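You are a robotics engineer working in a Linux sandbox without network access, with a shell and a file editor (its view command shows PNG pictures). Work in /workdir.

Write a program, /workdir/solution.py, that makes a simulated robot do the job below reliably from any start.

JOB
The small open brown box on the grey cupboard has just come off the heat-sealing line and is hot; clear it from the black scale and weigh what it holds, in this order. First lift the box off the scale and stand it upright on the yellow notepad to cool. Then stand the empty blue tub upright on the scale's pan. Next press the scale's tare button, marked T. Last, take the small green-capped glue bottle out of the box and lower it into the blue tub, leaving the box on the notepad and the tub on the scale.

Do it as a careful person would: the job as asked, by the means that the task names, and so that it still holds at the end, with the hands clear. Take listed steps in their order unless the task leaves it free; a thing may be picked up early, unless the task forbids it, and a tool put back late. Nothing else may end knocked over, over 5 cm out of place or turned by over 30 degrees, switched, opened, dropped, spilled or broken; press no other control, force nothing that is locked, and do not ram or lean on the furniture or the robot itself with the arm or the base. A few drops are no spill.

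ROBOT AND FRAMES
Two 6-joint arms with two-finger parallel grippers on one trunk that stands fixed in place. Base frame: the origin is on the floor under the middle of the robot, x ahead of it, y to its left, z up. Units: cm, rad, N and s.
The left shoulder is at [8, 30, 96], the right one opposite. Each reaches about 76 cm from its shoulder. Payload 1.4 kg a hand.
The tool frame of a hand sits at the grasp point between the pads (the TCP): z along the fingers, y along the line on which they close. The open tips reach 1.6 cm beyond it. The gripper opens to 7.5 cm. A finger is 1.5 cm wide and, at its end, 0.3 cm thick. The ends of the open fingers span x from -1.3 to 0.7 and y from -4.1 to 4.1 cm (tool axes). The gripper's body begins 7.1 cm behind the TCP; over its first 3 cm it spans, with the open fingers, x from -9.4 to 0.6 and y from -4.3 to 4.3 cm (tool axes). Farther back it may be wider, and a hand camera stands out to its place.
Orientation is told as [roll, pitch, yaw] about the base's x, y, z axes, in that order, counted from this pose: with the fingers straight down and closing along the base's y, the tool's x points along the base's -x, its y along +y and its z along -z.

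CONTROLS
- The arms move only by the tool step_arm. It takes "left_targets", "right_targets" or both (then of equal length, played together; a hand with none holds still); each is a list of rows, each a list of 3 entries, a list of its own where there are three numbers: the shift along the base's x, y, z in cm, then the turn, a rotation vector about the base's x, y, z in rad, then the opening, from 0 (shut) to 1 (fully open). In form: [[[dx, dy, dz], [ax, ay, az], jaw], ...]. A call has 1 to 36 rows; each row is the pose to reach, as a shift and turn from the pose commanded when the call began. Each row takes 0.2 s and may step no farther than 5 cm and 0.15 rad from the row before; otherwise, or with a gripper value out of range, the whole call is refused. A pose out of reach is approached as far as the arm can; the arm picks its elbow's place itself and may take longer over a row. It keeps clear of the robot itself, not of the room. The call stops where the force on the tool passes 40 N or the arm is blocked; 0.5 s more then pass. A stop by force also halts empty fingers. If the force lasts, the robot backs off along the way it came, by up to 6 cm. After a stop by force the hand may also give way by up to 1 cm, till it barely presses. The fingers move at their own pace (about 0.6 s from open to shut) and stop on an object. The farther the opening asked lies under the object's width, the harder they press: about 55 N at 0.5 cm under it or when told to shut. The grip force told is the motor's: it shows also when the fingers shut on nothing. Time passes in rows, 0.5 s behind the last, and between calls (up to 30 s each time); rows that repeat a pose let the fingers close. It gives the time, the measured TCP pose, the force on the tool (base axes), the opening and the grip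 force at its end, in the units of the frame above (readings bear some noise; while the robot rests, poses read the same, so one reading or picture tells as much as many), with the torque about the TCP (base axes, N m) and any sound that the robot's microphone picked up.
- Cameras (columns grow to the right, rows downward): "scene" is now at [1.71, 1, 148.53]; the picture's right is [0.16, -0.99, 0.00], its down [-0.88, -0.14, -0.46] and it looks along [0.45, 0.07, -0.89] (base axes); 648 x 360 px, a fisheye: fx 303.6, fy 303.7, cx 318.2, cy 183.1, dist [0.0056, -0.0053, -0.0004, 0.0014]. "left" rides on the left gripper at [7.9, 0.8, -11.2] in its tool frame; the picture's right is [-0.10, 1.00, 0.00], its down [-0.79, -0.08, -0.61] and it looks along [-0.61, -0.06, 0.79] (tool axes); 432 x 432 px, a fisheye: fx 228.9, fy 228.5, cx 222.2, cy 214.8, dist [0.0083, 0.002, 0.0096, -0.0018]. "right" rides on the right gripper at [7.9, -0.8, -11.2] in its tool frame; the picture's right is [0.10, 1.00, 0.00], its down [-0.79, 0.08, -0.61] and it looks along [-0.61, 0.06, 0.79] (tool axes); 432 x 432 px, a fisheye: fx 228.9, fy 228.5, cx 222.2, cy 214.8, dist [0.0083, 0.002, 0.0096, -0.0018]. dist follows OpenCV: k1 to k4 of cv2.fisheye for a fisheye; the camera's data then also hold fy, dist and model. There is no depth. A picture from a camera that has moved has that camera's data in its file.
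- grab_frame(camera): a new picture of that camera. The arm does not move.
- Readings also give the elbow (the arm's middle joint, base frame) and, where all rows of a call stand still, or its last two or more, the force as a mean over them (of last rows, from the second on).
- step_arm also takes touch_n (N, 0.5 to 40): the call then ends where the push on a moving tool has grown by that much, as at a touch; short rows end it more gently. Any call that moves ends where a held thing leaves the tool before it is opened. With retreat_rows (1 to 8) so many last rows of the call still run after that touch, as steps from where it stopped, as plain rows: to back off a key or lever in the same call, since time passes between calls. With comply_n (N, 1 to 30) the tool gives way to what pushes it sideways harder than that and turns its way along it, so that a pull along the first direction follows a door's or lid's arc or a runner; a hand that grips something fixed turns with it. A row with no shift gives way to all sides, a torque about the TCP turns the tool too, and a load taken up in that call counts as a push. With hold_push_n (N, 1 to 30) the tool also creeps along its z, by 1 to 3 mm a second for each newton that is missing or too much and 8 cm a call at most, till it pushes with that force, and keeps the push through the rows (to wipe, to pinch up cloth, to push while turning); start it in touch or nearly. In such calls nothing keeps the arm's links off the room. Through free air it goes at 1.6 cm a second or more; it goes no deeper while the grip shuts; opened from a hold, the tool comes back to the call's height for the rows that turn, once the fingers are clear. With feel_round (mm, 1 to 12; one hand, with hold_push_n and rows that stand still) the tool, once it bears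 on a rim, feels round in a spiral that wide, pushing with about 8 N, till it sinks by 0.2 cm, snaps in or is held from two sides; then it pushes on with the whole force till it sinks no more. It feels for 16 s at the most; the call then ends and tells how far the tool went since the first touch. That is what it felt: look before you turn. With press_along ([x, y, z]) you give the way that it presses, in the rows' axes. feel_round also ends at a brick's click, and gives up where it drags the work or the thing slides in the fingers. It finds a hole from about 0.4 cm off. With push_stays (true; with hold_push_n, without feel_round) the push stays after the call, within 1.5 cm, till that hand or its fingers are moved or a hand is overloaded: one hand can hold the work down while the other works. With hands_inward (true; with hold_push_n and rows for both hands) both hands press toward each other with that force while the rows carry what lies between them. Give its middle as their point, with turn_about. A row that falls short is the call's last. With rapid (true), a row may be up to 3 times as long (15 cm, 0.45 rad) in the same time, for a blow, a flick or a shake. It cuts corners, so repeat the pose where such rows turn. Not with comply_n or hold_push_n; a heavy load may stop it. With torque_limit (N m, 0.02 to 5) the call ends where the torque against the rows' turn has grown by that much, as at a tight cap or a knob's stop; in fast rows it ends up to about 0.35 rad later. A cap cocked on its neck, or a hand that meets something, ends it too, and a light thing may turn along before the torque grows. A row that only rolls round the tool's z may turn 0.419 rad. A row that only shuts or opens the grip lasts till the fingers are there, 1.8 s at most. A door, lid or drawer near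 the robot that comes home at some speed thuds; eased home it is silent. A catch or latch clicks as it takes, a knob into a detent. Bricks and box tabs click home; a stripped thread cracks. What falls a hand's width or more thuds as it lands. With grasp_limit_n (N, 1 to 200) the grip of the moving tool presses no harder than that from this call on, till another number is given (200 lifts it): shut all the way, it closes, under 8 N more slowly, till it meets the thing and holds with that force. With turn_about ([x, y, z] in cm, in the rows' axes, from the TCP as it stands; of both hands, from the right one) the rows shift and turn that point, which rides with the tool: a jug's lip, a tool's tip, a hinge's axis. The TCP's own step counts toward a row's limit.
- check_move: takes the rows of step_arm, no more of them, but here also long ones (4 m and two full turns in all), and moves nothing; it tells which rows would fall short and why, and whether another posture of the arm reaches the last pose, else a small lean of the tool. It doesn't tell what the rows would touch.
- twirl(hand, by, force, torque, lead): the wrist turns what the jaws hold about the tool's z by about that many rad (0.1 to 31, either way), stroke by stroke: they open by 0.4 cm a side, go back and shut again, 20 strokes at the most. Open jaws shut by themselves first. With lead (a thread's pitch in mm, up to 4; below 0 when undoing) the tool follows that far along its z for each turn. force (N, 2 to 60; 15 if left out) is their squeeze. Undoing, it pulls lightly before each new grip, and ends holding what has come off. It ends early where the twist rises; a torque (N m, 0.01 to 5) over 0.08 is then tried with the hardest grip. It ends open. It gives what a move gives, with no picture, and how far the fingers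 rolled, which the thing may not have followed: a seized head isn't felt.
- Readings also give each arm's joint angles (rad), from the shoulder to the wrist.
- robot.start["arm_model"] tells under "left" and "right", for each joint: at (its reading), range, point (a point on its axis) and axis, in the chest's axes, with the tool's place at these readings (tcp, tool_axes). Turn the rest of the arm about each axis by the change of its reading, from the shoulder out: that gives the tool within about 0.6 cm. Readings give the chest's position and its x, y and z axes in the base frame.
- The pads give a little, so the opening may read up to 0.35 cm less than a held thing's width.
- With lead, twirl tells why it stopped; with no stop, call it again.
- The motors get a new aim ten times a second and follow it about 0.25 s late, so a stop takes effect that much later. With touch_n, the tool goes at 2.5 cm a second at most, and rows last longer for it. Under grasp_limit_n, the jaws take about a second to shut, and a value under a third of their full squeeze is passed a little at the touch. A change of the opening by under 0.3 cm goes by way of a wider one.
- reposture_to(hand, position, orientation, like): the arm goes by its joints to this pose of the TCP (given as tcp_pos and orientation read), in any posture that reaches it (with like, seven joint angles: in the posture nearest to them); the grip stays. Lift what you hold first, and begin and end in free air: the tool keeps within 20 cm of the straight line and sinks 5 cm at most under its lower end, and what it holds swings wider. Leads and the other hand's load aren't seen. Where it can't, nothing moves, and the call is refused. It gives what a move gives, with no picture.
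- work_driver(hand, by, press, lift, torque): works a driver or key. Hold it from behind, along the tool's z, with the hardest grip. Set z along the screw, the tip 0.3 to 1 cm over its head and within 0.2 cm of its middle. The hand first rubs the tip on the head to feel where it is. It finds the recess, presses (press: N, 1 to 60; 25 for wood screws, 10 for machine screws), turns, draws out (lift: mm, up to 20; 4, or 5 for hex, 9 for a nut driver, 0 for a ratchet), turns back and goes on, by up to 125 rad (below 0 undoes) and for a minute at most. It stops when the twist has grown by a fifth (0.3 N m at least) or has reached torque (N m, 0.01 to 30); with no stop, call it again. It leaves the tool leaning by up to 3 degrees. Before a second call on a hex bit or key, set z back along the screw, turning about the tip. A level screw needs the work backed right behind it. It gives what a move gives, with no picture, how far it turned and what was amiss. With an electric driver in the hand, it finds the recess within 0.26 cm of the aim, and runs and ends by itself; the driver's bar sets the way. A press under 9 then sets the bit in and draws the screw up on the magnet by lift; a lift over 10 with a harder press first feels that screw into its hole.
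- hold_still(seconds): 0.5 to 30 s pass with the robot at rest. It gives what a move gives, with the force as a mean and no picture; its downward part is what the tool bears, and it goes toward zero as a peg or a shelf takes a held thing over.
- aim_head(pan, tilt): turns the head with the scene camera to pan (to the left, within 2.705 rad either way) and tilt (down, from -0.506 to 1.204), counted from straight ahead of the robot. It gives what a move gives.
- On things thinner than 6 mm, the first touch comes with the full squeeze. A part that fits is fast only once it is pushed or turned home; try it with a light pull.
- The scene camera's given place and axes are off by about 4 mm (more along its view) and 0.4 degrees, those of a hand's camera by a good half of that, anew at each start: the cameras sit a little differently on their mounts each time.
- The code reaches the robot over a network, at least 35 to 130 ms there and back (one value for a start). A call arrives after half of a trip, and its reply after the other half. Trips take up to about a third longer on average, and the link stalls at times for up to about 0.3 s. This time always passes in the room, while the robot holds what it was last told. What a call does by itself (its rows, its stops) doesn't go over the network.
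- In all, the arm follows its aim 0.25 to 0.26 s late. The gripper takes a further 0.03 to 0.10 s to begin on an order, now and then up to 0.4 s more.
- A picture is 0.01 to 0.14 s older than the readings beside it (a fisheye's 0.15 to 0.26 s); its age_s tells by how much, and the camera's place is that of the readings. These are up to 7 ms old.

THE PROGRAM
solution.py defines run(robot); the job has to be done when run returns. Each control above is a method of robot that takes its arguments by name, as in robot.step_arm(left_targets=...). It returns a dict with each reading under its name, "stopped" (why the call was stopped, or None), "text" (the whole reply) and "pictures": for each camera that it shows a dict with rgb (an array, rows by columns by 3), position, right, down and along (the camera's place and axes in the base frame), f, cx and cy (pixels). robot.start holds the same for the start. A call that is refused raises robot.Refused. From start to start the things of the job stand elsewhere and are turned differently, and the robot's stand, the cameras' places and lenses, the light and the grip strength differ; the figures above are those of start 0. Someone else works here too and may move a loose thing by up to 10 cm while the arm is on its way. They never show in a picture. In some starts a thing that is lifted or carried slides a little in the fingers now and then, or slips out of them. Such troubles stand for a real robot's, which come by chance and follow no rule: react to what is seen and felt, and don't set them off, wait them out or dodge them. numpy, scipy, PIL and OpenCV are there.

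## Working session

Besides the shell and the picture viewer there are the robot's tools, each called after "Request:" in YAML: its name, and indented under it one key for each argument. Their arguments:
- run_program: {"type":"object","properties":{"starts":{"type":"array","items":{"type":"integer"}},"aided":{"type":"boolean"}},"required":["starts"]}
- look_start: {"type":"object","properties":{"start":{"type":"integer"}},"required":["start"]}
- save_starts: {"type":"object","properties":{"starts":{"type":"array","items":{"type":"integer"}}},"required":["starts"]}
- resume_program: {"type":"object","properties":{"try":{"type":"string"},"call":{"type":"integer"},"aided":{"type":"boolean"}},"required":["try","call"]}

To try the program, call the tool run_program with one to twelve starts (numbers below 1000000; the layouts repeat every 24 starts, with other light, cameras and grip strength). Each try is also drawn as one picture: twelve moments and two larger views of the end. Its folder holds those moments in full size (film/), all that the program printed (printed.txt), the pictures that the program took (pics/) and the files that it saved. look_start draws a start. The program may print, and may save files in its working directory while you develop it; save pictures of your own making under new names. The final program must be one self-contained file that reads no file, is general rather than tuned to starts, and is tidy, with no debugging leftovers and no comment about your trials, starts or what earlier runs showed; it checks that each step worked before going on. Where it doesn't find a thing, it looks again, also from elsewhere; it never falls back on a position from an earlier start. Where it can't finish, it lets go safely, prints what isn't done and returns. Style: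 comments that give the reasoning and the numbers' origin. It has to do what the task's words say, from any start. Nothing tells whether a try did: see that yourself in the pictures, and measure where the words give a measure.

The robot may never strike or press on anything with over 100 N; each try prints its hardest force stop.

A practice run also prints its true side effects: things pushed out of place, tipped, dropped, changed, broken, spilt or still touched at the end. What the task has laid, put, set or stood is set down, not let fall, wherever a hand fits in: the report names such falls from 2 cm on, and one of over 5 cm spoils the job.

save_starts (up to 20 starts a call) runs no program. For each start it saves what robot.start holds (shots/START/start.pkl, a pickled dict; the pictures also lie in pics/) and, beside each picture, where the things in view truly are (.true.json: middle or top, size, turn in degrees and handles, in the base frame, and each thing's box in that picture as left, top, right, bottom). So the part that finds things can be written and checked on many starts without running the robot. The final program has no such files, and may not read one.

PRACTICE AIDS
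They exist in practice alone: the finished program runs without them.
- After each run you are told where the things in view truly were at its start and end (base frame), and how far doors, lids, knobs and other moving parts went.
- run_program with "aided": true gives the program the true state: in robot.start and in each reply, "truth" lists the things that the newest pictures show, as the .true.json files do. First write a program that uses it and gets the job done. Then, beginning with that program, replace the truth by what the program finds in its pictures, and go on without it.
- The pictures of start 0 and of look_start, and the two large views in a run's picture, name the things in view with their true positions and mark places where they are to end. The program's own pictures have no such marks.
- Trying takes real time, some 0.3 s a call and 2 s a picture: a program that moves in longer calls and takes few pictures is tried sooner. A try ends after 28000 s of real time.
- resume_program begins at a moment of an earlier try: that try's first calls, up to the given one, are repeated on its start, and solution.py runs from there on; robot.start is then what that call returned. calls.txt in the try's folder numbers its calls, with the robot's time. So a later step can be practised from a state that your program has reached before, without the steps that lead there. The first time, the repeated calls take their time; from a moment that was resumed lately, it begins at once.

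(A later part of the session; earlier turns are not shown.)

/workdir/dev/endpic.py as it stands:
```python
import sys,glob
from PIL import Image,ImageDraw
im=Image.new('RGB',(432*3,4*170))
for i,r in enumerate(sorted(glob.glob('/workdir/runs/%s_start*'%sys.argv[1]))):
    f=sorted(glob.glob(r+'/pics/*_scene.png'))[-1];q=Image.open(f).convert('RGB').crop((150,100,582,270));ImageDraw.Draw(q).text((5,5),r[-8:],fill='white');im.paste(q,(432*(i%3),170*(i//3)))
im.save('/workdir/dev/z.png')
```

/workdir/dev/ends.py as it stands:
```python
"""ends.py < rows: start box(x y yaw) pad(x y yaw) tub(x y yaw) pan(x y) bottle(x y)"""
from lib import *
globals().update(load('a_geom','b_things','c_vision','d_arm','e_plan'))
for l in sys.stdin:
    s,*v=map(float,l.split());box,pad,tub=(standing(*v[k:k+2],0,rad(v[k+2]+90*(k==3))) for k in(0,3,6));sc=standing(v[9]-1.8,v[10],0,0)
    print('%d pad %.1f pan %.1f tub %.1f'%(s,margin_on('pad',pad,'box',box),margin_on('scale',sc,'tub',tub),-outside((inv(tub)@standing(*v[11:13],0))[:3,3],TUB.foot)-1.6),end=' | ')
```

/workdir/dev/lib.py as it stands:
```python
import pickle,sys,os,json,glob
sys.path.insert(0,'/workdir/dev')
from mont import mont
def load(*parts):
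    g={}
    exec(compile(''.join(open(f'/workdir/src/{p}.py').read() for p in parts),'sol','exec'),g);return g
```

View /workdir/dev/z.png

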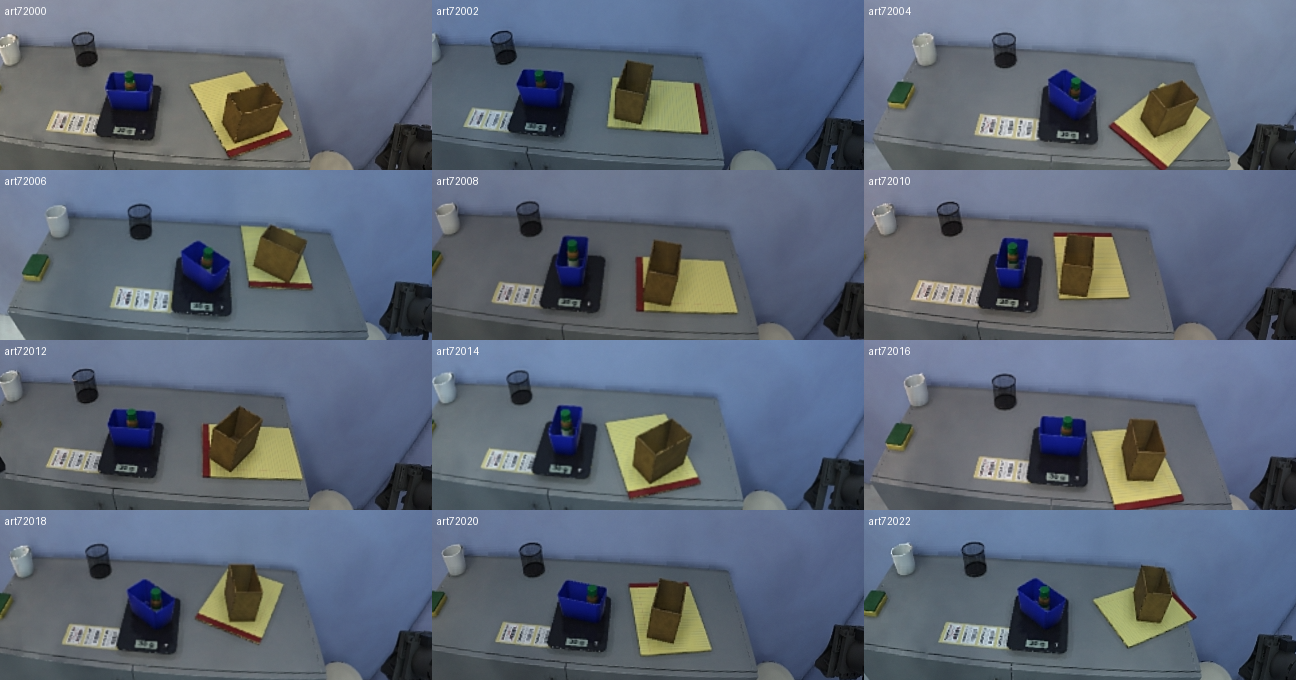

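View /workdir/dev/z2.png

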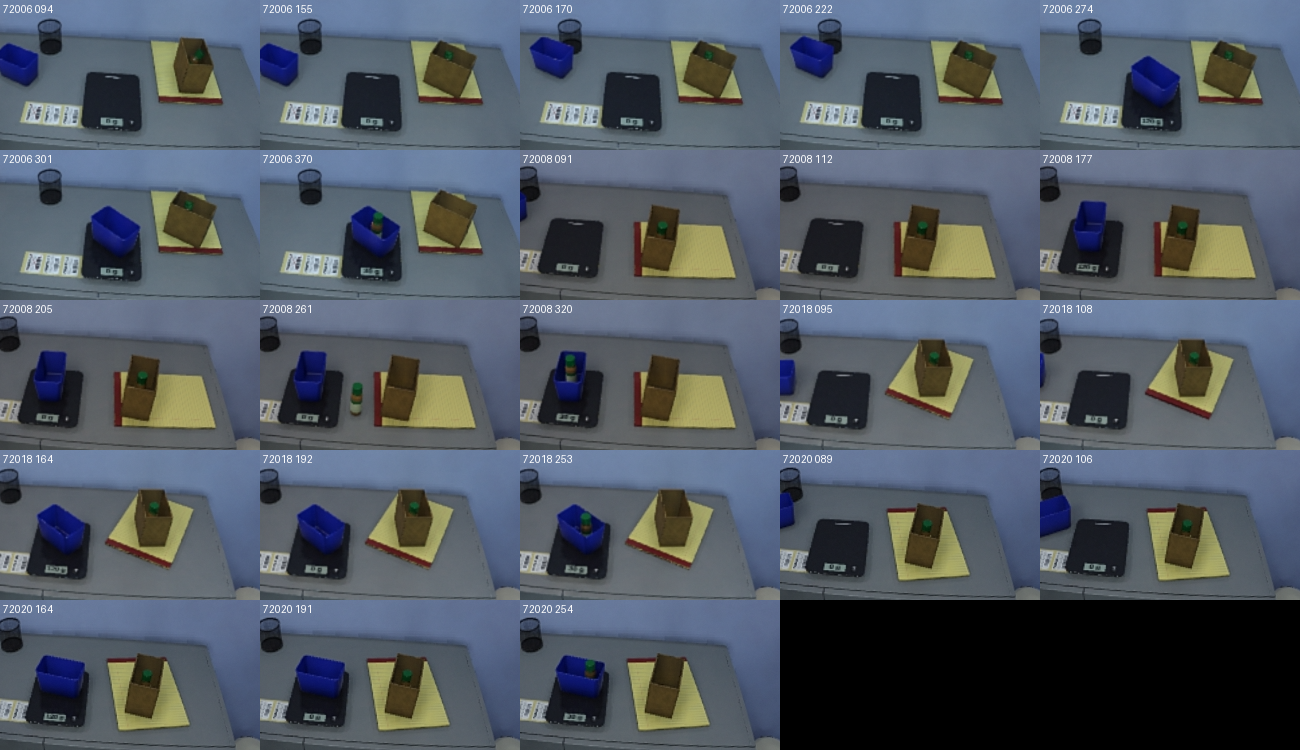

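Request:
run_program:
  starts: [96001,96003,96005,96007,96009,96011,96013,96015,96017,96019,96021,96023]

```text
start 96001: the program ran to its end; ended at 332 s after 225 calls; force stops 0; side effects: none; picture: runs/031_start96001/film.png
truly, at the start (base frame, cm): small open box middle [64.8, 11.5, 89.9], turned 0.0 degrees; notepad middle [65.1, -25.2, 82.4], turned 103.0 degrees; blue tub middle [69.1, 40.1, 86.4], turned -142.0 degrees; kitchen scale pan top [64.8, 11.5, 83.8], turned -90.0 degrees; kitchen scale tare button middle [54.4, 6.0, 83.9], slid to -0.0 (shut 0.0, open 0.2); glue bottle middle [64.8, 11.5, 89.4], turned 0.0 degrees; blue tray top [69.1, 40.1, 82.4], turned -142.0 degrees; shipping label middle [57.0, 28.7, 82.0], turned 0.0 degrees; crossed-out label middle [57.0, 34.1, 82.1], turned 0.0 degrees; label backing sheet middle [57.0, 26.0, 82.0], turned 0.0 degrees; shipping label middle [57.0, 23.3, 82.0], turned 0.0 degrees; left grey cupboard door middle [47.7, 42.3, 65.0], turned to 0.0 degrees (shut 0.0, open 108.0); right grey cupboard door middle [47.7, -12.3, 65.0], turned to 0.0 degrees (shut 0.0, open 108.0); kitchen scale middle [63.0, 11.5, 82.9], turned -90.0 degrees; lid middle [64.8, 11.5, 94.0], turned 0.0 degrees; sponge middle [64.5, 65.8, 83.6]
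truly, at the end (base frame, cm): small open box middle [65.1, -25.3, 88.9], turned 2.0 degrees; notepad middle [65.1, -25.2, 82.4], turned 103.0 degrees; blue tub middle [65.7, 11.4, 88.2], turned -180.0 degrees; kitchen scale pan top [64.8, 11.5, 83.8], turned -90.0 degrees; kitchen scale tare button middle [54.4, 6.0, 83.9], slid to -0.0 (shut 0.0, open 0.2); glue bottle middle [63.4, 11.6, 89.5], turned 39.0 degrees; blue tray top [65.7, 11.4, 84.2], turned -180.0 degrees; crossed-out label middle [57.0, 34.1, 82.0], turned 0.0 degrees; shipping label middle [57.0, 28.7, 82.0], turned 0.0 degrees; label backing sheet middle [57.0, 26.0, 82.0], turned 0.0 degrees; shipping label middle [57.0, 23.3, 82.0], turned 0.0 degrees; sponge middle [64.5, 65.8, 83.6]; left grey cupboard door middle [47.7, 42.3, 65.0], turned to 0.0 degrees (shut 0.0, open 108.0)
truly, parts that move: kitchen scale tare button slides from 0 (shut) to 2 (open) mm: -0 at the start, -0 to 2 on the way, -0 at the end; left grey cupboard door turns from 0 (shut) to 108 (open) degrees: 0 at the start, 0 to 0 on the way, 0 at the end; right grey cupboard door turns from 0 (shut) to 108 (open) degrees: 0 at the start, 0 to 0 on the way, 0 at the end
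Done: the box is on the notepad, and the bottle is in the tub on the tared scale.

start 96003: the program ran to its end; ended at 432 s after 287 calls; force stops 0; side effects: none; picture: runs/031_start96003/film.png
truly, at the start (base frame, cm): small open box middle [69.8, 18.6, 89.9], turned 0.0 degrees; notepad middle [73.2, -12.7, 82.4], turned 12.0 degrees; blue tub middle [75.3, 41.0, 86.4], turned -29.0 degrees; kitchen scale pan top [69.8, 18.6, 83.8], turned -90.0 degrees; kitchen scale tare button middle [59.4, 13.1, 83.9], slid to -0.0 (shut 0.0, open 0.2); shipping label middle [62.0, 27.9, 82.1], turned 0.0 degrees; shipping label middle [62.0, 33.3, 82.1], turned 0.0 degrees; label backing sheet middle [62.0, 36.0, 82.0], turned 0.0 degrees; shipping label middle [62.0, 38.7, 82.1], turned 0.0 degrees; crossed-out label middle [62.0, 44.1, 82.1], turned 0.0 degrees; kitchen scale middle [68.0, 18.6, 82.9], turned -90.0 degrees; lid middle [69.8, 18.6, 94.0], turned 0.0 degrees; left grey cupboard door middle [52.7, 52.3, 65.0], turned to 0.0 degrees (shut 0.0, open 108.0); right grey cupboard door middle [52.7, -2.3, 65.0], turned to 0.0 degrees (shut 0.0, open 108.0)
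truly, at the end (base frame, cm): small open box middle [69.0, -4.7, 88.9], turned 0.0 degrees; notepad middle [73.2, -12.7, 82.4], turned 12.0 degrees; blue tub middle [70.3, 18.8, 88.2], turned 0.0 degrees; kitchen scale pan top [69.8, 18.6, 83.8], turned -90.0 degrees; kitchen scale tare button middle [59.4, 13.1, 83.9], slid to -0.0 (shut 0.0, open 0.2); glue bottle middle [70.7, 18.8, 89.5], turned 42.0 degrees; blue tray top [70.3, 18.8, 84.2], turned 0.0 degrees; crossed-out label middle [62.0, 44.1, 82.1], turned 0.0 degrees; shipping label middle [62.0, 38.7, 82.1], turned 0.0 degrees; label backing sheet middle [62.0, 36.0, 82.0], turned 0.0 degrees; shipping label middle [62.0, 33.3, 82.1], turned 0.0 degrees; shipping label middle [62.0, 27.9, 82.1], turned 0.0 degrees
truly, parts that move: kitchen scale tare button slides from 0 (shut) to 2 (open) mm: -0 at the start, -0 to 2 on the way, -0 at the end; left grey cupboard door turns from 0 (shut) to 108 (open) degrees: 0 at the start, 0 to 0 on the way, 0 at the end; right grey cupboard door turns from 0 (shut) to 108 (open) degrees: 0 at the start, 0 to 0 on the way, 0 at the end
Done: the box is on the notepad, and the bottle is in the tub on the tared scale.

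start 96005: the program ran to its end; ended at 315 s after 218 calls; force stops 0; side effects: none; picture: runs/031_start96005/film.png
truly, at the start (base frame, cm): small open box middle [64.8, 13.4, 89.9], turned 0.0 degrees; notepad middle [62.9, -12.6, 82.4], turned 96.0 degrees; blue tub middle [68.8, 36.1, 86.4], turned -72.0 degrees; kitchen scale pan top [64.8, 13.4, 83.8], turned -90.0 degrees; kitchen scale tare button middle [54.4, 7.9, 83.9], slid to -0.0 (shut 0.0, open 0.2); glue bottle middle [64.8, 13.4, 89.4], turned 0.0 degrees; blue tray top [68.8, 36.1, 82.4], turned -72.0 degrees; label backing sheet middle [57.0, 31.0, 82.0], turned 0.0 degrees; shipping label middle [57.0, 28.3, 82.1], turned 0.0 degrees; shipping label middle [57.0, 33.7, 82.1], turned 0.0 degrees; shipping label middle [57.0, 22.9, 82.1], turned 0.0 degrees; crossed-out label middle [57.0, 39.1, 82.1], turned 0.0 degrees; kitchen scale middle [63.0, 13.4, 82.9], turned -90.0 degrees; left grey cupboard door middle [47.7, 47.3, 65.0], turned to 0.0 degrees (shut 0.0, open 108.0); lid middle [64.8, 13.4, 94.0], turned 0.0 degrees; right grey cupboard door middle [47.7, -7.3, 65.0], turned to 0.0 degrees (shut 0.0, open 108.0)
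truly, at the end (base frame, cm): small open box middle [58.2, -12.4, 88.9], turned -24.0 degrees; notepad middle [62.9, -12.6, 82.4], turned 96.0 degrees; blue tub middle [65.6, 13.2, 88.2], turned -91.0 degrees; kitchen scale pan top [64.8, 13.4, 83.8], turned -90.0 degrees; kitchen scale tare button middle [54.4, 7.9, 83.9], slid to -0.0 (shut 0.0, open 0.2); glue bottle middle [65.6, 13.3, 89.5], turned -11.0 degrees; blue tray top [65.6, 13.2, 84.2], turned -91.0 degrees; crossed-out label middle [57.0, 39.1, 82.1], turned 0.0 degrees; shipping label middle [57.0, 33.7, 82.1], turned 0.0 degrees; label backing sheet middle [57.0, 31.0, 82.0], turned 0.0 degrees; shipping label middle [57.0, 28.3, 82.1], turned 0.0 degrees; shipping label middle [57.0, 22.9, 82.1], turned 0.0 degrees; left grey cupboard door middle [47.7, 47.3, 65.0], turned to 0.0 degrees (shut 0.0, open 108.0)
truly, parts that move: kitchen scale tare button slides from 0 (shut) to 2 (open) mm: -0 at the start, -0 to 2 on the way, -0 at the end; left grey cupboard door turns from 0 (shut) to 108 (open) degrees: 0 at the start, 0 to 0 on the way, 0 at the end; right grey cupboard door turns from 0 (shut) to 108 (open) degrees: 0 at the start, 0 to 0 on the way, 0 at the end
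Done: the box is on the notepad, and the bottle is in the tub on the tared scale.

start 96007: the program ran to its end; ended at 430 s after 273 calls; force stops 0; side effects: none; picture: runs/031_start96007/film.png
truly, at the start (base frame, cm): small open box middle [64.8, 12.6, 89.9], turned 0.0 degrees; notepad middle [64.3, -19.5, 82.4], turned 13.0 degrees; blue tub middle [74.7, 39.6, 86.4], turned -108.0 degrees; kitchen scale pan top [64.8, 12.6, 83.8], turned -90.0 degrees; kitchen scale tare button middle [54.4, 7.1, 83.9], slid to -0.0 (shut 0.0, open 0.2); glue bottle middle [64.8, 12.6, 89.4], turned 0.0 degrees; shipping label middle [57.0, 28.7, 82.0], turned 0.0 degrees; label backing sheet middle [57.0, 26.0, 82.0], turned 0.0 degrees; crossed-out label middle [57.0, 34.1, 82.0], turned 0.0 degrees; shipping label middle [57.0, 23.3, 82.0], turned 0.0 degrees; left grey cupboard door middle [47.7, 42.3, 65.0], turned to 0.0 degrees (shut 0.0, open 108.0); kitchen scale middle [63.0, 12.6, 82.9], turned -90.0 degrees; right grey cupboard door middle [47.7, -12.3, 65.0], turned to 0.0 degrees (shut 0.0, open 108.0); lid middle [64.8, 12.6, 94.0], turned 0.0 degrees; sponge middle [64.5, 65.8, 83.6]
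truly, at the end (base frame, cm): small open box middle [59.9, -14.8, 88.9], turned -65.0 degrees; notepad middle [64.3, -19.5, 82.4], turned 13.0 degrees; blue tub middle [65.8, 12.3, 88.2], turned -92.0 degrees; kitchen scale pan top [64.8, 12.6, 83.8], turned -90.0 degrees; kitchen scale tare button middle [54.4, 7.1, 83.9], slid to -0.0 (shut 0.0, open 0.2); glue bottle middle [66.1, 12.2, 89.5], turned -42.0 degrees; blue tray top [65.8, 12.3, 84.2], turned -92.0 degrees; crossed-out label middle [57.0, 34.1, 82.0], turned 0.0 degrees; shipping label middle [57.0, 28.7, 82.0], turned 0.0 degrees; label backing sheet middle [57.0, 26.0, 82.0], turned 0.0 degrees; shipping label middle [57.0, 23.3, 82.0], turned 0.0 degrees; left grey cupboard door middle [47.7, 42.3, 65.0], turned to 0.0 degrees (shut 0.0, open 108.0); sponge middle [64.5, 65.8, 83.6]
truly, parts that move: kitchen scale tare button slides from 0 (shut) to 2 (open) mm: -0 at the start, -0 to 2 on the way, -0 at the end; left grey cupboard door turns from 0 (shut) to 108 (open) degrees: 0 at the start, 0 to 0 on the way, 0 at the end; right grey cupboard door turns from 0 (shut) to 108 (open) degrees: 0 at the start, 0 to 0 on the way, 0 at the end
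Done: the box is on the notepad, and the bottle is in the tub on the tared scale.

start 96009: the program ran to its end; ended at 316 s after 216 calls; force stops 0; side effects: none; picture: runs/031_start96009/film.png
truly, at the start (base frame, cm): small open box middle [64.8, 18.3, 89.9], turned 0.0 degrees; notepad middle [71.8, -8.6, 82.4], turned -109.0 degrees; blue tub middle [67.3, 41.6, 86.4], turned 113.0 degrees; kitchen scale pan top [64.8, 18.3, 83.8], turned -90.0 degrees; kitchen scale tare button middle [54.4, 12.8, 83.9], slid to -0.0 (shut 0.0, open 0.2); glue bottle middle [64.8, 18.3, 89.4], turned 0.0 degrees; blue tray top [67.3, 41.6, 82.4], turned 113.0 degrees; shipping label middle [57.0, 27.9, 82.1], turned 0.0 degrees; shipping label middle [57.0, 33.3, 82.1], turned 0.0 degrees; label backing sheet middle [57.0, 36.0, 82.0], turned 0.0 degrees; shipping label middle [57.0, 38.7, 82.1], turned 0.0 degrees; crossed-out label middle [57.0, 44.1, 82.1], turned 0.0 degrees; kitchen scale middle [63.0, 18.3, 82.9], turned -90.0 degrees; lid middle [64.8, 18.3, 94.0], turned 0.0 degrees; left grey cupboard door middle [47.7, 52.3, 65.0], turned to 0.0 degrees (shut 0.0, open 108.0); right grey cupboard door middle [47.7, -2.3, 65.0], turned to 0.0 degrees (shut 0.0, open 108.0)
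truly, at the end (base frame, cm): small open box middle [67.5, -2.6, 88.9], turned -19.0 degrees; notepad middle [71.8, -8.6, 82.4], turned -109.0 degrees; blue tub middle [65.6, 18.2, 88.2], turned 89.0 degrees; kitchen scale pan top [64.8, 18.3, 83.8], turned -90.0 degrees; kitchen scale tare button middle [54.4, 12.8, 83.9], slid to -0.0 (shut 0.0, open 0.2); glue bottle middle [65.4, 18.3, 89.5], turned -11.0 degrees; blue tray top [65.6, 18.2, 84.2], turned 89.0 degrees; crossed-out label middle [57.0, 44.1, 82.1], turned 0.0 degrees; shipping label middle [57.0, 38.7, 82.1], turned 0.0 degrees; label backing sheet middle [57.0, 36.0, 82.0], turned 0.0 degrees; shipping label middle [57.0, 33.3, 82.1], turned 0.0 degrees; shipping label middle [57.0, 27.9, 82.1], turned 0.0 degrees; lid middle [65.4, 18.3, 94.1], turned -11.0 degrees
truly, parts that move: kitchen scale tare button slides from 0 (shut) to 2 (open) mm: -0 at the start, -0 to 2 on the way, -0 at the end; left grey cupboard door turns from 0 (shut) to 108 (open) degrees: 0 at the start, 0 to 0 on the way, 0 at the end; right grey cupboard door turns from 0 (shut) to 108 (open) degrees: 0 at the start, 0 to 0 on the way, 0 at the end
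Done: the box is on the notepad, and the bottle is in the tub on the tared scale.

start 96011: the program ran to its end; ended at 487 s after 330 calls; force stops 0; side effects: none; picture: runs/031_start96011/film.png
truly, at the start (base frame, cm): small open box middle [64.8, 14.7, 89.9], turned 0.0 degrees; notepad middle [76.5, -10.8, 82.4], turned -96.0 degrees; blue tub middle [68.8, 43.9, 86.4], turned -7.0 degrees; kitchen scale pan top [64.8, 14.7, 83.8], turned -90.0 degrees; kitchen scale tare button middle [54.4, 9.2, 83.9], slid to -0.0 (shut 0.0, open 0.2); glue bottle middle [64.8, 14.7, 89.4], turned 0.0 degrees; blue tray top [68.8, 43.9, 82.4], turned -7.0 degrees; label backing sheet middle [57.0, 31.0, 82.0], turned 0.0 degrees; shipping label middle [57.0, 28.3, 82.0], turned 0.0 degrees; shipping label middle [57.0, 33.7, 82.1], turned 0.0 degrees; shipping label middle [57.0, 22.9, 82.0], turned 0.0 degrees; crossed-out label middle [57.0, 39.1, 82.1], turned 0.0 degrees; kitchen scale middle [63.0, 14.7, 82.9], turned -90.0 degrees; lid middle [64.8, 14.7, 94.0], turned 0.0 degrees; left grey cupboard door middle [47.7, 47.3, 65.0], turned to 0.0 degrees (shut 0.0, open 108.0); right grey cupboard door middle [47.7, -7.3, 65.0], turned to 0.0 degrees (shut 0.0, open 108.0)
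truly, at the end (base frame, cm): small open box middle [72.4, -12.6, 88.9], turned 5.0 degrees; notepad middle [76.5, -10.8, 82.4], turned -96.0 degrees; blue tub middle [65.4, 14.9, 88.2], turned 1.0 degrees; kitchen scale pan top [64.8, 14.7, 83.8], turned -90.0 degrees; kitchen scale tare button middle [54.4, 9.2, 83.9], slid to -0.0 (shut 0.0, open 0.2); glue bottle middle [65.5, 14.9, 89.5], turned 52.0 degrees; blue tray top [65.3, 14.9, 84.2], turned 1.0 degrees; crossed-out label middle [57.0, 39.1, 82.1], turned 0.0 degrees; shipping label middle [57.0, 33.7, 82.0], turned 0.0 degrees; label backing sheet middle [57.0, 31.0, 82.0], turned 0.0 degrees; shipping label middle [57.0, 28.3, 82.0], turned 0.0 degrees; shipping label middle [57.0, 22.9, 82.0], turned 0.0 degrees
truly, parts that move: kitchen scale tare button slides from 0 (shut) to 2 (open) mm: -0 at the start, -0 to 2 on the way, -0 at the end; left grey cupboard door turns from 0 (shut) to 108 (open) degrees: 0 at the start, 0 to 0 on the way, 0 at the end; right grey cupboard door turns from 0 (shut) to 108 (open) degrees: 0 at the start, 0 to 0 on the way, 0 at the end
Done: the box is on the notepad, and the bottle is in the tub on the tared scale.

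start 96013: the program ran to its end; ended at 330 s after 223 calls; force stops 0; side effects: none; picture: runs/031_start96013/film.png
truly, at the start (base frame, cm): small open box middle [64.8, 10.7, 89.9], turned 0.0 degrees; notepad middle [75.5, -17.5, 82.4], turned -13.0 degrees; blue tub middle [75.2, 32.6, 86.4], turned 96.0 degrees; kitchen scale pan top [64.8, 10.7, 83.8], turned -90.0 degrees; kitchen scale tare button middle [54.4, 5.2, 83.9], slid to -0.0 (shut 0.0, open 0.2); glue bottle middle [64.8, 10.7, 89.4], turned 0.0 degrees; blue tray top [75.2, 32.6, 82.4], turned 96.0 degrees; shipping label middle [57.0, 28.7, 82.0], turned 0.0 degrees; label backing sheet middle [57.0, 26.0, 82.0], turned 0.0 degrees; crossed-out label middle [57.0, 34.1, 82.1], turned 0.0 degrees; shipping label middle [57.0, 23.3, 82.0], turned 0.0 degrees; shipping label middle [57.0, 17.9, 82.0], turned 0.0 degrees; left grey cupboard door middle [47.7, 42.3, 65.0], turned to 0.0 degrees (shut 0.0, open 108.0); kitchen scale middle [63.0, 10.7, 82.9], turned -90.0 degrees; right grey cupboard door middle [47.7, -12.3, 65.0], turned to 0.0 degrees (shut 0.0, open 108.0); lid middle [64.8, 10.7, 94.0], turned 0.0 degrees
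truly, at the end (base frame, cm): small open box middle [74.9, -23.1, 88.9], turned -2.0 degrees; notepad middle [75.5, -17.5, 82.4], turned -13.0 degrees; blue tub middle [65.4, 10.5, 88.2], turned 80.0 degrees; kitchen scale pan top [64.8, 10.7, 83.8], turned -90.0 degrees; kitchen scale tare button middle [54.4, 5.2, 83.9], slid to -0.0 (shut 0.0, open 0.2); glue bottle middle [65.2, 9.2, 89.5], turned 31.0 degrees; blue tray top [65.4, 10.5, 84.2], turned 80.0 degrees; crossed-out label middle [57.0, 34.1, 82.1], turned 0.0 degrees; shipping label middle [57.0, 28.7, 82.0], turned 0.0 degrees; label backing sheet middle [57.0, 26.0, 82.0], turned 0.0 degrees; shipping label middle [57.0, 23.3, 82.0], turned 0.0 degrees; shipping label middle [57.0, 17.9, 82.0], turned 0.0 degrees; left grey cupboard door middle [47.7, 42.3, 65.0], turned to 0.0 degrees (shut 0.0, open 108.0); sponge middle [64.5, 65.8, 83.6]
truly, parts that move: kitchen scale tare button slides from 0 (shut) to 2 (open) mm: -0 at the start, -0 to 2 on the way, -0 at the end; left grey cupboard door turns from 0 (shut) to 108 (open) degrees: 0 at the start, 0 to 0 on the way, 0 at the end; right grey cupboard door turns from 0 (shut) to 108 (open) degrees: 0 at the start, 0 to 0 on the way, 0 at the end
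Done: the box is on the notepad, and the bottle is in the tub on the tared scale.

start 96015: the program ran to its end; ended at 323 s after 224 calls; force stops 0; side effects: none; picture: runs/031_start96015/film.png
truly, at the start (base frame, cm): small open box middle [64.8, -2.0, 89.9], turned 0.0 degrees; notepad middle [68.7, -35.7, 82.4], turned 86.0 degrees; blue tub middle [73.9, 31.2, 86.4], turned -70.0 degrees; kitchen scale pan top [64.8, -2.0, 83.8], turned -90.0 degrees; kitchen scale tare button middle [54.4, -7.5, 83.9], slid to -0.0 (shut 0.0, open 0.2); glue bottle middle [64.8, -2.0, 89.4], turned 0.0 degrees; blue tray top [73.9, 31.2, 82.4], turned -70.0 degrees; crossed-out label middle [57.0, 19.1, 82.0], turned 0.0 degrees; shipping label middle [57.0, 13.7, 82.0], turned 0.0 degrees; right grey cupboard door middle [47.7, -27.3, 65.0], turned to 0.0 degrees (shut 0.0, open 108.0); left grey cupboard door middle [47.7, 27.3, 65.0], turned to 0.0 degrees (shut 0.0, open 108.0); label backing sheet middle [57.0, 11.0, 82.0], turned 0.0 degrees; shipping label middle [57.0, 8.3, 82.0], turned 0.0 degrees; shipping label middle [57.0, 2.9, 82.0], turned 0.0 degrees; sponge middle [64.5, 50.8, 83.6]; kitchen scale middle [63.0, -2.0, 82.9], turned -90.0 degrees
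truly, at the end (base frame, cm): small open box middle [68.9, -36.0, 88.9], turned -13.0 degrees; notepad middle [68.7, -35.7, 82.4], turned 86.0 degrees; blue tub middle [65.6, -2.2, 88.2], turned -100.0 degrees; kitchen scale pan top [64.8, -2.0, 83.8], turned -90.0 degrees; kitchen scale tare button middle [54.4, -7.5, 83.9], slid to -0.0 (shut 0.0, open 0.2); glue bottle middle [64.9, -3.8, 89.5], turned 20.0 degrees; blue tray top [65.6, -2.2, 84.2], turned -100.0 degrees; sponge middle [64.5, 50.8, 83.6]; crossed-out label middle [57.0, 19.1, 82.0], turned 0.0 degrees
truly, parts that move: kitchen scale tare button slides from 0 (shut) to 2 (open) mm: -0 at the start, -0 to 2 on the way, -0 at the end; right grey cupboard door turns from 0 (shut) to 108 (open) degrees: 0 at the start, 0 to 0 on the way, 0 at the end; left grey cupboard door turns from 0 (shut) to 108 (open) degrees: 0 at the start, 0 to 0 on the way, 0 at the end
Done: the box is on the notepad, and the bottle is in the tub on the tared scale.

start 96017: the program ran to its end; ended at 448 s after 276 calls; force stops 0; side effects: none; picture: runs/031_start96017/film.png
truly, at the start (base frame, cm): small open box middle [64.8, 13.6, 89.9], turned 0.0 degrees; notepad middle [71.5, -21.9, 82.4], turned -1.0 degrees; blue tub middle [68.3, 37.0, 86.4], turned -133.0 degrees; kitchen scale pan top [64.8, 13.6, 83.8], turned -90.0 degrees; kitchen scale tare button middle [54.4, 8.1, 83.9], slid to -0.0 (shut 0.0, open 0.2); glue bottle middle [64.8, 13.6, 89.4], turned 0.0 degrees; blue tray top [68.3, 37.0, 82.4], turned -133.0 degrees; shipping label middle [57.0, 28.7, 82.0], turned 0.0 degrees; label backing sheet middle [57.0, 26.0, 82.0], turned 0.0 degrees; crossed-out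 label middle [57.0, 34.1, 82.0], turned 0.0 degrees; shipping label middle [57.0, 23.3, 82.0], turned 0.0 degrees; left grey cupboard door middle [47.7, 42.3, 65.0], turned to 0.0 degrees (shut 0.0, open 108.0); kitchen scale middle [63.0, 13.6, 82.9], turned -90.0 degrees; lid middle [64.8, 13.6, 94.0], turned 0.0 degrees; right grey cupboard door middle [47.7, -12.3, 65.0], turned to 0.0 degrees (shut 0.0, open 108.0); sponge middle [64.5, 65.8, 83.6]
truly, at the end (base frame, cm): small open box middle [72.3, -21.9, 88.9], turned -1.0 degrees; notepad middle [71.5, -21.9, 82.4], turned -1.0 degrees; blue tub middle [65.8, 13.2, 88.2], turned 180.0 degrees; kitchen scale pan top [64.8, 13.6, 83.8], turned -90.0 degrees; kitchen scale tare button middle [54.4, 8.1, 83.9], slid to -0.0 (shut 0.0, open 0.2); glue bottle middle [62.2, 12.9, 89.5], turned 41.0 degrees; blue tray top [65.8, 13.2, 84.2], turned 180.0 degrees; crossed-out label middle [57.0, 34.1, 82.0], turned 0.0 degrees; shipping label middle [57.0, 28.7, 82.0], turned 0.0 degrees; label backing sheet middle [57.0, 26.0, 82.0], turned 0.0 degrees; shipping label middle [57.0, 23.3, 82.0], turned 0.0 degrees; left grey cupboard door middle [47.7, 42.3, 65.0], turned to 0.0 degrees (shut 0.0, open 108.0); lid middle [62.2, 12.9, 94.1], turned 41.0 degrees; sponge middle [64.5, 65.8, 83.6]
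truly, parts that move: kitchen scale tare button slides from 0 (shut) to 2 (open) mm: -0 at the start, -0 to 2 on the way, -0 at the end; left grey cupboard door turns from 0 (shut) to 108 (open) degrees: 0 at the start, 0 to 0 on the way, 0 at the end; right grey cupboard door turns from 0 (shut) to 108 (open) degrees: 0 at the start, 0 to 0 on the way, 0 at the end
Done: the box is on the notepad, and the bottle is in the tub on the tared scale.

start 96019: the program ran to its end; ended at 323 s after 222 calls; force stops 0; side effects: none; picture: runs/031_start96019/film.png
truly, at the start (base frame, cm): small open box middle [64.8, 16.9, 89.9], turned 0.0 degrees; notepad middle [58.6, -17.7, 82.4], turned -169.0 degrees; blue tub middle [73.4, 36.1, 86.4], turned 3.0 degrees; kitchen scale pan top [64.8, 16.9, 83.8], turned -90.0 degrees; kitchen scale tare button middle [54.4, 11.4, 83.9], slid to -0.0 (shut 0.0, open 0.2); glue bottle middle [64.8, 16.9, 89.4], turned 0.0 degrees; label backing sheet middle [57.0, 31.0, 82.0], turned 0.0 degrees; shipping label middle [57.0, 28.3, 82.0], turned 0.0 degrees; shipping label middle [57.0, 33.7, 82.0], turned 0.0 degrees; shipping label middle [57.0, 22.9, 82.0], turned 0.0 degrees; crossed-out label middle [57.0, 39.1, 82.1], turned 0.0 degrees; kitchen scale middle [63.0, 16.9, 82.9], turned -90.0 degrees; lid middle [64.8, 16.9, 94.0], turned 0.0 degrees; left grey cupboard door middle [47.7, 47.3, 65.0], turned to 0.0 degrees (shut 0.0, open 108.0); right grey cupboard door middle [47.7, -7.3, 65.0], turned to 0.0 degrees (shut 0.0, open 108.0)
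truly, at the end (base frame, cm): small open box middle [56.3, -13.3, 88.9], turned -49.0 degrees; notepad middle [58.6, -17.7, 82.4], turned -169.0 degrees; blue tub middle [65.3, 17.1, 88.2], turned 1.0 degrees; kitchen scale pan top [64.8, 16.9, 83.8], turned -90.0 degrees; kitchen scale tare button middle [54.4, 11.4, 83.9], slid to -0.0 (shut 0.0, open 0.2); glue bottle middle [65.7, 17.1, 89.5], turned -9.0 degrees; blue tray top [65.3, 17.1, 84.2], turned 1.0 degrees; crossed-out label middle [57.0, 39.1, 82.0], turned 0.0 degrees; shipping label middle [57.0, 33.7, 82.0], turned 0.0 degrees; label backing sheet middle [57.0, 31.0, 82.0], turned 0.0 degrees; shipping label middle [57.0, 28.3, 82.0], turned 0.0 degrees; lid middle [65.7, 17.1, 94.1], turned -9.0 degrees; left grey cupboard door middle [47.7, 47.3, 65.0], turned to 0.0 degrees (shut 0.0, open 108.0)
truly, parts that move: kitchen scale tare button slides from 0 (shut) to 2 (open) mm: -0 at the start, -0 to 2 on the way, -0 at the end; left grey cupboard door turns from 0 (shut) to 108 (open) degrees: 0 at the start, 0 to 0 on the way, 0 at the end; right grey cupboard door turns from 0 (shut) to 108 (open) degrees: 0 at the start, 0 to 0 on the way, 0 at the end
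Done: the box is on the notepad, and the bottle is in the tub on the tared scale.

start 96021: the program ran to its end; ended at 356 s after 230 calls; force stops 0; side effects: none; picture: runs/031_start96021/film.png
truly, at the start (base frame, cm): small open box middle [64.8, 15.9, 89.9], turned 0.0 degrees; notepad middle [75.4, -6.7, 82.4], turned 94.0 degrees; blue tub middle [74.3, 36.9, 86.4], turned 44.0 degrees; kitchen scale pan top [64.8, 15.9, 83.8], turned -90.0 degrees; kitchen scale tare button middle [54.4, 10.4, 83.9], slid to -0.0 (shut 0.0, open 0.2); glue bottle middle [64.8, 15.9, 89.4], turned 0.0 degrees; label backing sheet middle [57.0, 31.0, 82.0], turned 0.0 degrees; shipping label middle [57.0, 28.3, 82.0], turned 0.0 degrees; shipping label middle [57.0, 33.7, 82.0], turned 0.0 degrees; shipping label middle [57.0, 22.9, 82.0], turned 0.0 degrees; crossed-out label middle [57.0, 39.1, 82.1], turned 0.0 degrees; kitchen scale middle [63.0, 15.9, 82.9], turned -90.0 degrees; lid middle [64.8, 15.9, 94.0], turned 0.0 degrees; left grey cupboard door middle [47.7, 47.3, 65.0], turned to 0.0 degrees (shut 0.0, open 108.0); right grey cupboard door middle [47.7, -7.3, 65.0], turned to 0.0 degrees (shut 0.0, open 108.0)
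truly, at the end (base frame, cm): small open box middle [69.1, -2.6, 88.9], turned 3.0 degrees; notepad middle [75.4, -6.7, 82.4], turned 94.0 degrees; blue tub middle [65.4, 15.8, 88.2], turned 39.0 degrees; kitchen scale pan top [64.8, 15.9, 83.8], turned -90.0 degrees; kitchen scale tare button middle [54.4, 10.4, 83.9], slid to -0.0 (shut 0.0, open 0.2); glue bottle middle [62.5, 13.6, 89.5], turned 39.0 degrees; blue tray top [65.4, 15.8, 84.2], turned 39.0 degrees; crossed-out label middle [57.0, 39.1, 82.1], turned 0.0 degrees; shipping label middle [57.0, 33.7, 82.0], turned 0.0 degrees; label backing sheet middle [57.0, 31.0, 82.0], turned 0.0 degrees; shipping label middle [57.0, 28.3, 82.0], turned 0.0 degrees; shipping label middle [57.0, 22.9, 82.0], turned 0.0 degrees; left grey cupboard door middle [47.7, 47.3, 65.0], turned to 0.0 degrees (shut 0.0, open 108.0); lid middle [62.5, 13.6, 94.1], turned 39.0 degrees
truly, parts that move: kitchen scale tare button slides from 0 (shut) to 2 (open) mm: -0 at the start, -0 to 2 on the way, -0 at the end; left grey cupboard door turns from 0 (shut) to 108 (open) degrees: 0 at the start, 0 to 0 on the way, 0 at the end; right grey cupboard door turns from 0 (shut) to 108 (open) degrees: 0 at the start, 0 to 0 on the way, 0 at the end
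Setback: The tub is not where it was.
Done: the box is on the notepad, and the bottle is in the tub on the tared scale.

start 96023: the program ran to its end; ended at 534 s after 366 calls; force stops 1, the hardest at 40 N; side effects: none; picture: runs/031_start96023/film.png
truly, at the start (base frame, cm): small open box middle [64.8, 16.3, 89.9], turned 0.0 degrees; notepad middle [65.8, -21.1, 82.4], turned 129.0 degrees; blue tub middle [68.3, 40.2, 86.4], turned 134.0 degrees; kitchen scale pan top [64.8, 16.3, 83.8], turned -90.0 degrees; kitchen scale tare button middle [54.4, 10.8, 83.9], slid to -0.0 (shut 0.0, open 0.2); glue bottle middle [64.8, 16.3, 89.4], turned 0.0 degrees; blue tray top [68.3, 40.2, 82.4], turned 134.0 degrees; label backing sheet middle [57.0, 31.0, 82.0], turned 0.0 degrees; shipping label middle [57.0, 28.3, 82.0], turned 0.0 degrees; shipping label middle [57.0, 33.7, 82.0], turned 0.0 degrees; shipping label middle [57.0, 22.9, 82.0], turned 0.0 degrees; crossed-out label middle [57.0, 39.1, 82.1], turned 0.0 degrees; kitchen scale middle [63.0, 16.3, 82.9], turned -90.0 degrees; lid middle [64.8, 16.3, 94.0], turned 0.0 degrees; left grey cupboard door middle [47.7, 47.3, 65.0], turned to 0.0 degrees (shut 0.0, open 108.0); right grey cupboard door middle [47.7, -7.3, 65.0], turned to 0.0 degrees (shut 0.0, open 108.0)
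truly, at the end (base frame, cm): small open box middle [66.2, -21.2, 88.9], turned 9.0 degrees; notepad middle [65.8, -21.1, 82.4], turned 129.0 degrees; blue tub middle [65.4, 15.8, 88.2], turned 89.0 degrees; kitchen scale pan top [64.8, 16.3, 83.8], turned -90.0 degrees; kitchen scale tare button middle [54.4, 10.8, 83.9], slid to -0.0 (shut 0.0, open 0.2); glue bottle middle [65.5, 16.1, 89.5], turned 49.0 degrees; blue tray top [65.4, 15.8, 84.2], turned 89.0 degrees; crossed-out label middle [57.0, 39.1, 82.0], turned 0.0 degrees; shipping label middle [57.0, 33.7, 82.0], turned 0.0 degrees; label backing sheet middle [57.0, 31.0, 82.0], turned 0.0 degrees; shipping label middle [57.0, 28.3, 82.0], turned 0.0 degrees; left grey cupboard door middle [47.7, 47.3, 65.0], turned to 0.0 degrees (shut 0.0, open 108.0); lid middle [65.5, 16.1, 94.1], turned 49.0 degrees
truly, parts that move: kitchen scale tare button slides from 0 (shut) to 2 (open) mm: -0 at the start, -0 to 2 on the way, -0 at the end; left grey cupboard door turns from 0 (shut) to 108 (open) degrees: 0 at the start, 0 to 0 on the way, 0 at the end; right grey cupboard door turns from 0 (shut) to 108 (open) degrees: 0 at the start, 0 to 0 on the way, 0 at the end
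Setback: The right arm's move was cut short (stopped in row 3 (right hand): the force on the tool passed its limit at 40 N (the readings are from after the stop); the commanded pose is now the measured one).
Done: the box is on the notepad, and the bottle is in the tub on the tared scale.
```

```bash
cd /workdir; md5sum solution.py; d=runs/031_start96023; ls $d; n=$(grep -n "passed its limit" $d/calls.txt | head -1 | cut -d: -f1); echo line $n; head -3 $d/calls.txt | cut -c1-300; if [ -n "$n" ]; then sed -n "$((n-14)),$((n+8))p" $d/calls.txt | cut -c1-260; fi; ls $d/pics | grep png | tr '\n' ' '; cd dev; python3 ends.py <<'E'
96001 65.1 -25.3 2 65.1 -25.2 103 65.7 11.4 180 64.8 11.5 63.4 11.6
96003 69.0 -4.7 0 73.2 -12.7 12 70.3 18.8 0 69.8 18.6 70.7 18.8
96005 58.2 -12.4 -24 62.9 -12.6 96 65.6 13.2 -91 64.8 13.4 65.6 13.3
96007 59.9 -14.8 -65 64.3 -19.5 13 65.8 12.3 -92 64.8 12.6 66.1 12.2
96009 67.5 -2.6 -19 71.8 -8.6 -109 65.6 18.2 89 64.8 18.3 65.4 18.3
96011 72.4 -12.6 5 76.5 -10.8 -96 65.4 14.9 1 64.8 14.7 65.5 14.9
96013 74.9 -23.1 -2 75.5 -17.5 -13 65.4 10.5 80 64.8 10.7 65.2 9.2
96015 68.9 -36.0 -13 68.7 -35.7 86 65.6 -2.2 -100 64.8 -2.0 64.9 -3.8
96017 72.3 -21.9 -1 71.5 -21.9 -1 65.8 13.2 180 64.8 13.6 62.2 12.9
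96019 56.3 -13.3 -49 58.6 -17.7 -169 65.3 17.1 1 64.8 16.9 65.7 17.1
96021 69.1 -2.6 3 75.4 -6.7 94 65.4 15.8 39 64.8 15.9 62.5 13.6
96023 66.2 -21.2 9 65.8 -21.1 129 65.4 15.8 89 64.8 16.3 65.5 16.1
E
python3 endpic.py 031
```

```text
4e81fd0e3eec3328d3d49c8792e412a2  solution.py
calls.txt
film
film.png
pics
printed.txt
solution.py
line
1 1.3 s aim_head
2 3.0 s step_arm
3 6.2 s step_arm
000_left.png 000_right.png 000_scene.png 009_scene.png 010_left.png 014_scene.png 015_left.png 019_right.png 023_scene.png 024_right.png 032_scene.png 033_left.png 038_scene.png 039_left.png 044_scene.png 045_left.png 052_scene.png 053_left.png 059_scene.png 060_left.png 067_scene.png 068_left.png 071_scene.png 072_left.png 091_scene.png 096_scene.png 097_right.png 100_scene.png 101_right.png 105_scene.png 106_right.png 112_scene.png 113_right.png 118_scene.png 119_right.png 126_scene.png 127_right.png 131_scene.png 132_right.png 152_scene.png 156_scene.png 157_left.png 160_scene.png 161_left.png 165_scene.png 166_left.png 173_scene.png 174_left.png 179_scene.png 180_left.png 187_scene.png 188_left.png 192_scene.png 193_left.png 210_scene.png 214_scene.png 215_left.png 218_scene.png 219_left.png 223_scene.png 224_left.png 235_scene.png 236_left.png 240_scene.png 244_scene.png 245_right.png 248_scene.png 249_right.png 253_scene.png 254_right.png 262_scene.png 263_right.png 270_scene.png 271_right.png 276_scene.png 277_right.png 285_scene.png 286_right.png 301_scene.png 302_right.png 307_scene.png 308_right.png 312_scene.png 313_right.png 327_scene.png 331_scene.png 332_left.png 335_scene.png 336_left.png 343_scene.png 344_left.png 348_scene.png 349_left.png 354_scene.png 355_left.png 360_scene.png 361_left.png 368_scene.png 369_left.png 387_scene.png 96001 pad 5.1 pan 0.5 tub 1.4 | 96003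 pad 0.8 pan 0.9 tub 1.6 | 96005 pad 2.5 pan 1.4 tub 1.6 | 96007 pad 1.9 pan 1.3 tub 1.3 | 96009 pad 2.1 pan 1.5 tub 1.4 | 96011 pad 3.0 pan 0.7 tub 1.6 | 96013 pad 2.7 pan 1.0 tub 1.6 | 96015 pad 5.1 pan 1.0 tub 1.2 | 96017 pad 3.2 pan 0.4 tub 0.4 | 96019 pad 2.3 pan 0.8 tub 1.6 | 96021 pad 1.8 pan 0.0 tub 0.4 | 96023 pad 3.4 pan 1.1 tub 1.5 | 
```

View /workdir/dev/z.png

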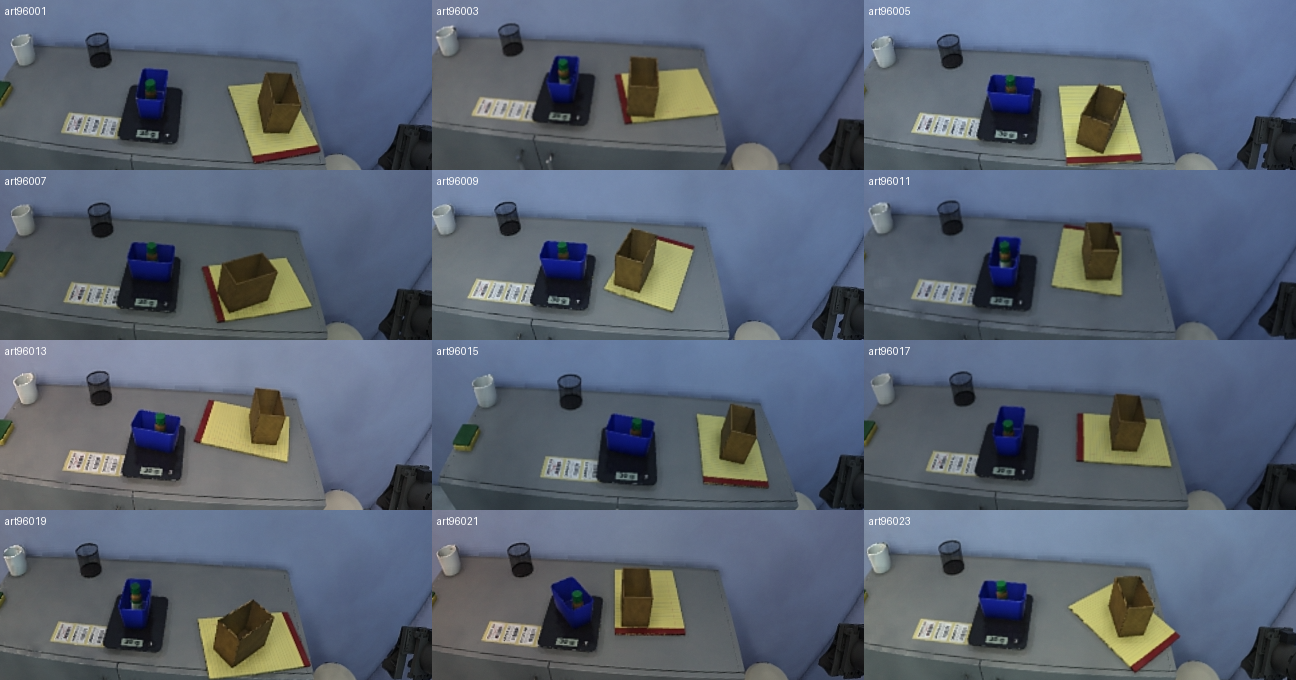

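```bash
cd /workdir; d=runs/031_start96023; sed -n '250,300p' $d/calls.txt | tr '\n' ';'; python3 - <<'E'
from PIL import Image,ImageDraw
import json
d='/workdir/runs/031_start96023/pics/'
ns=[270,276,285,301,307,312]
im=Image.new('RGB',(432*3,2*(300+170)))
for i,n in enumerate(ns):
    x,y=432*(i%3),470*(i//3)
    q=Image.open(d+'%03d_right.png'%(n+1)).convert('RGB').crop((0,0,432,300)).rotate(180).point(lambda v:int(255*(v/255)**.7));ImageDraw.Draw(q).text((5,5),str(n+1),fill='yellow');im.paste(q,(x,y))
    im.paste(Image.open(d+'%03d_scene.png'%n).convert('RGB').crop((150,100,582,270)),(x,y+300))
    print(n+1,json.load(open(d+'%03d_right.json'%(n+1)))['position'])
im.save('/workdir/dev/z.png')
E
```

```text
250 351.4 s grab_frame;251 351.4 s grab_frame;252 354.2 s step_arm;253 361.8 s step_arm;254 363.6 s step_arm;255 364.6 s hold_still;256 364.7 s grab_frame;257 364.8 s grab_frame;258 366.8 s step_arm;259 368.0 s step_arm;260 370.4 s step_arm;261 373.6 s step_arm;262 377.9 s step_arm;263 381.5 s step_arm;264 382.6 s hold_still;265 382.6 s grab_frame;266 382.7 s grab_frame;267 384.2 s step_arm;268 385.2 s step_arm;269 386.1 s step_arm;270 387.1 s step_arm;271 388.1 s step_arm;272 389.2 s step_arm;273 390.2 s step_arm;274 391.2 s step_arm;275 396.6 s step_arm;276 399.7 s step_arm;277 403.3 s step_arm;278 406.5 s step_arm;279 407.5 s hold_still;280 407.6 s grab_frame;281 407.7 s grab_frame;282 411.9 s step_arm;283 415.5 s step_arm;284 417.7 s step_arm;285 418.8 s hold_still;286 418.8 s grab_frame;287 418.9 s grab_frame;288 421.0 s step_arm;289 422.9 s step_arm;290 424.0 s hold_still;291 424.1 s grab_frame;292 424.1 s grab_frame;293 425.9 s step_arm;294 427.1 s step_arm;295 428.3 s step_arm;296 429.4 s step_arm;297 430.6 s step_arm;298 431.8 s step_arm;299 434.4 s step_arm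;300 435.5 s step_arm;271 [48.98, -23.92, 106.11]
277 [52.47, 3.61, 100.9]
286 [53.92, 5.4, 95.66]
302 [51.41, 3.35, 100.5]
308 [48.32, -6.25, 95.28]
313 [48.84, -5.89, 93.32]
```

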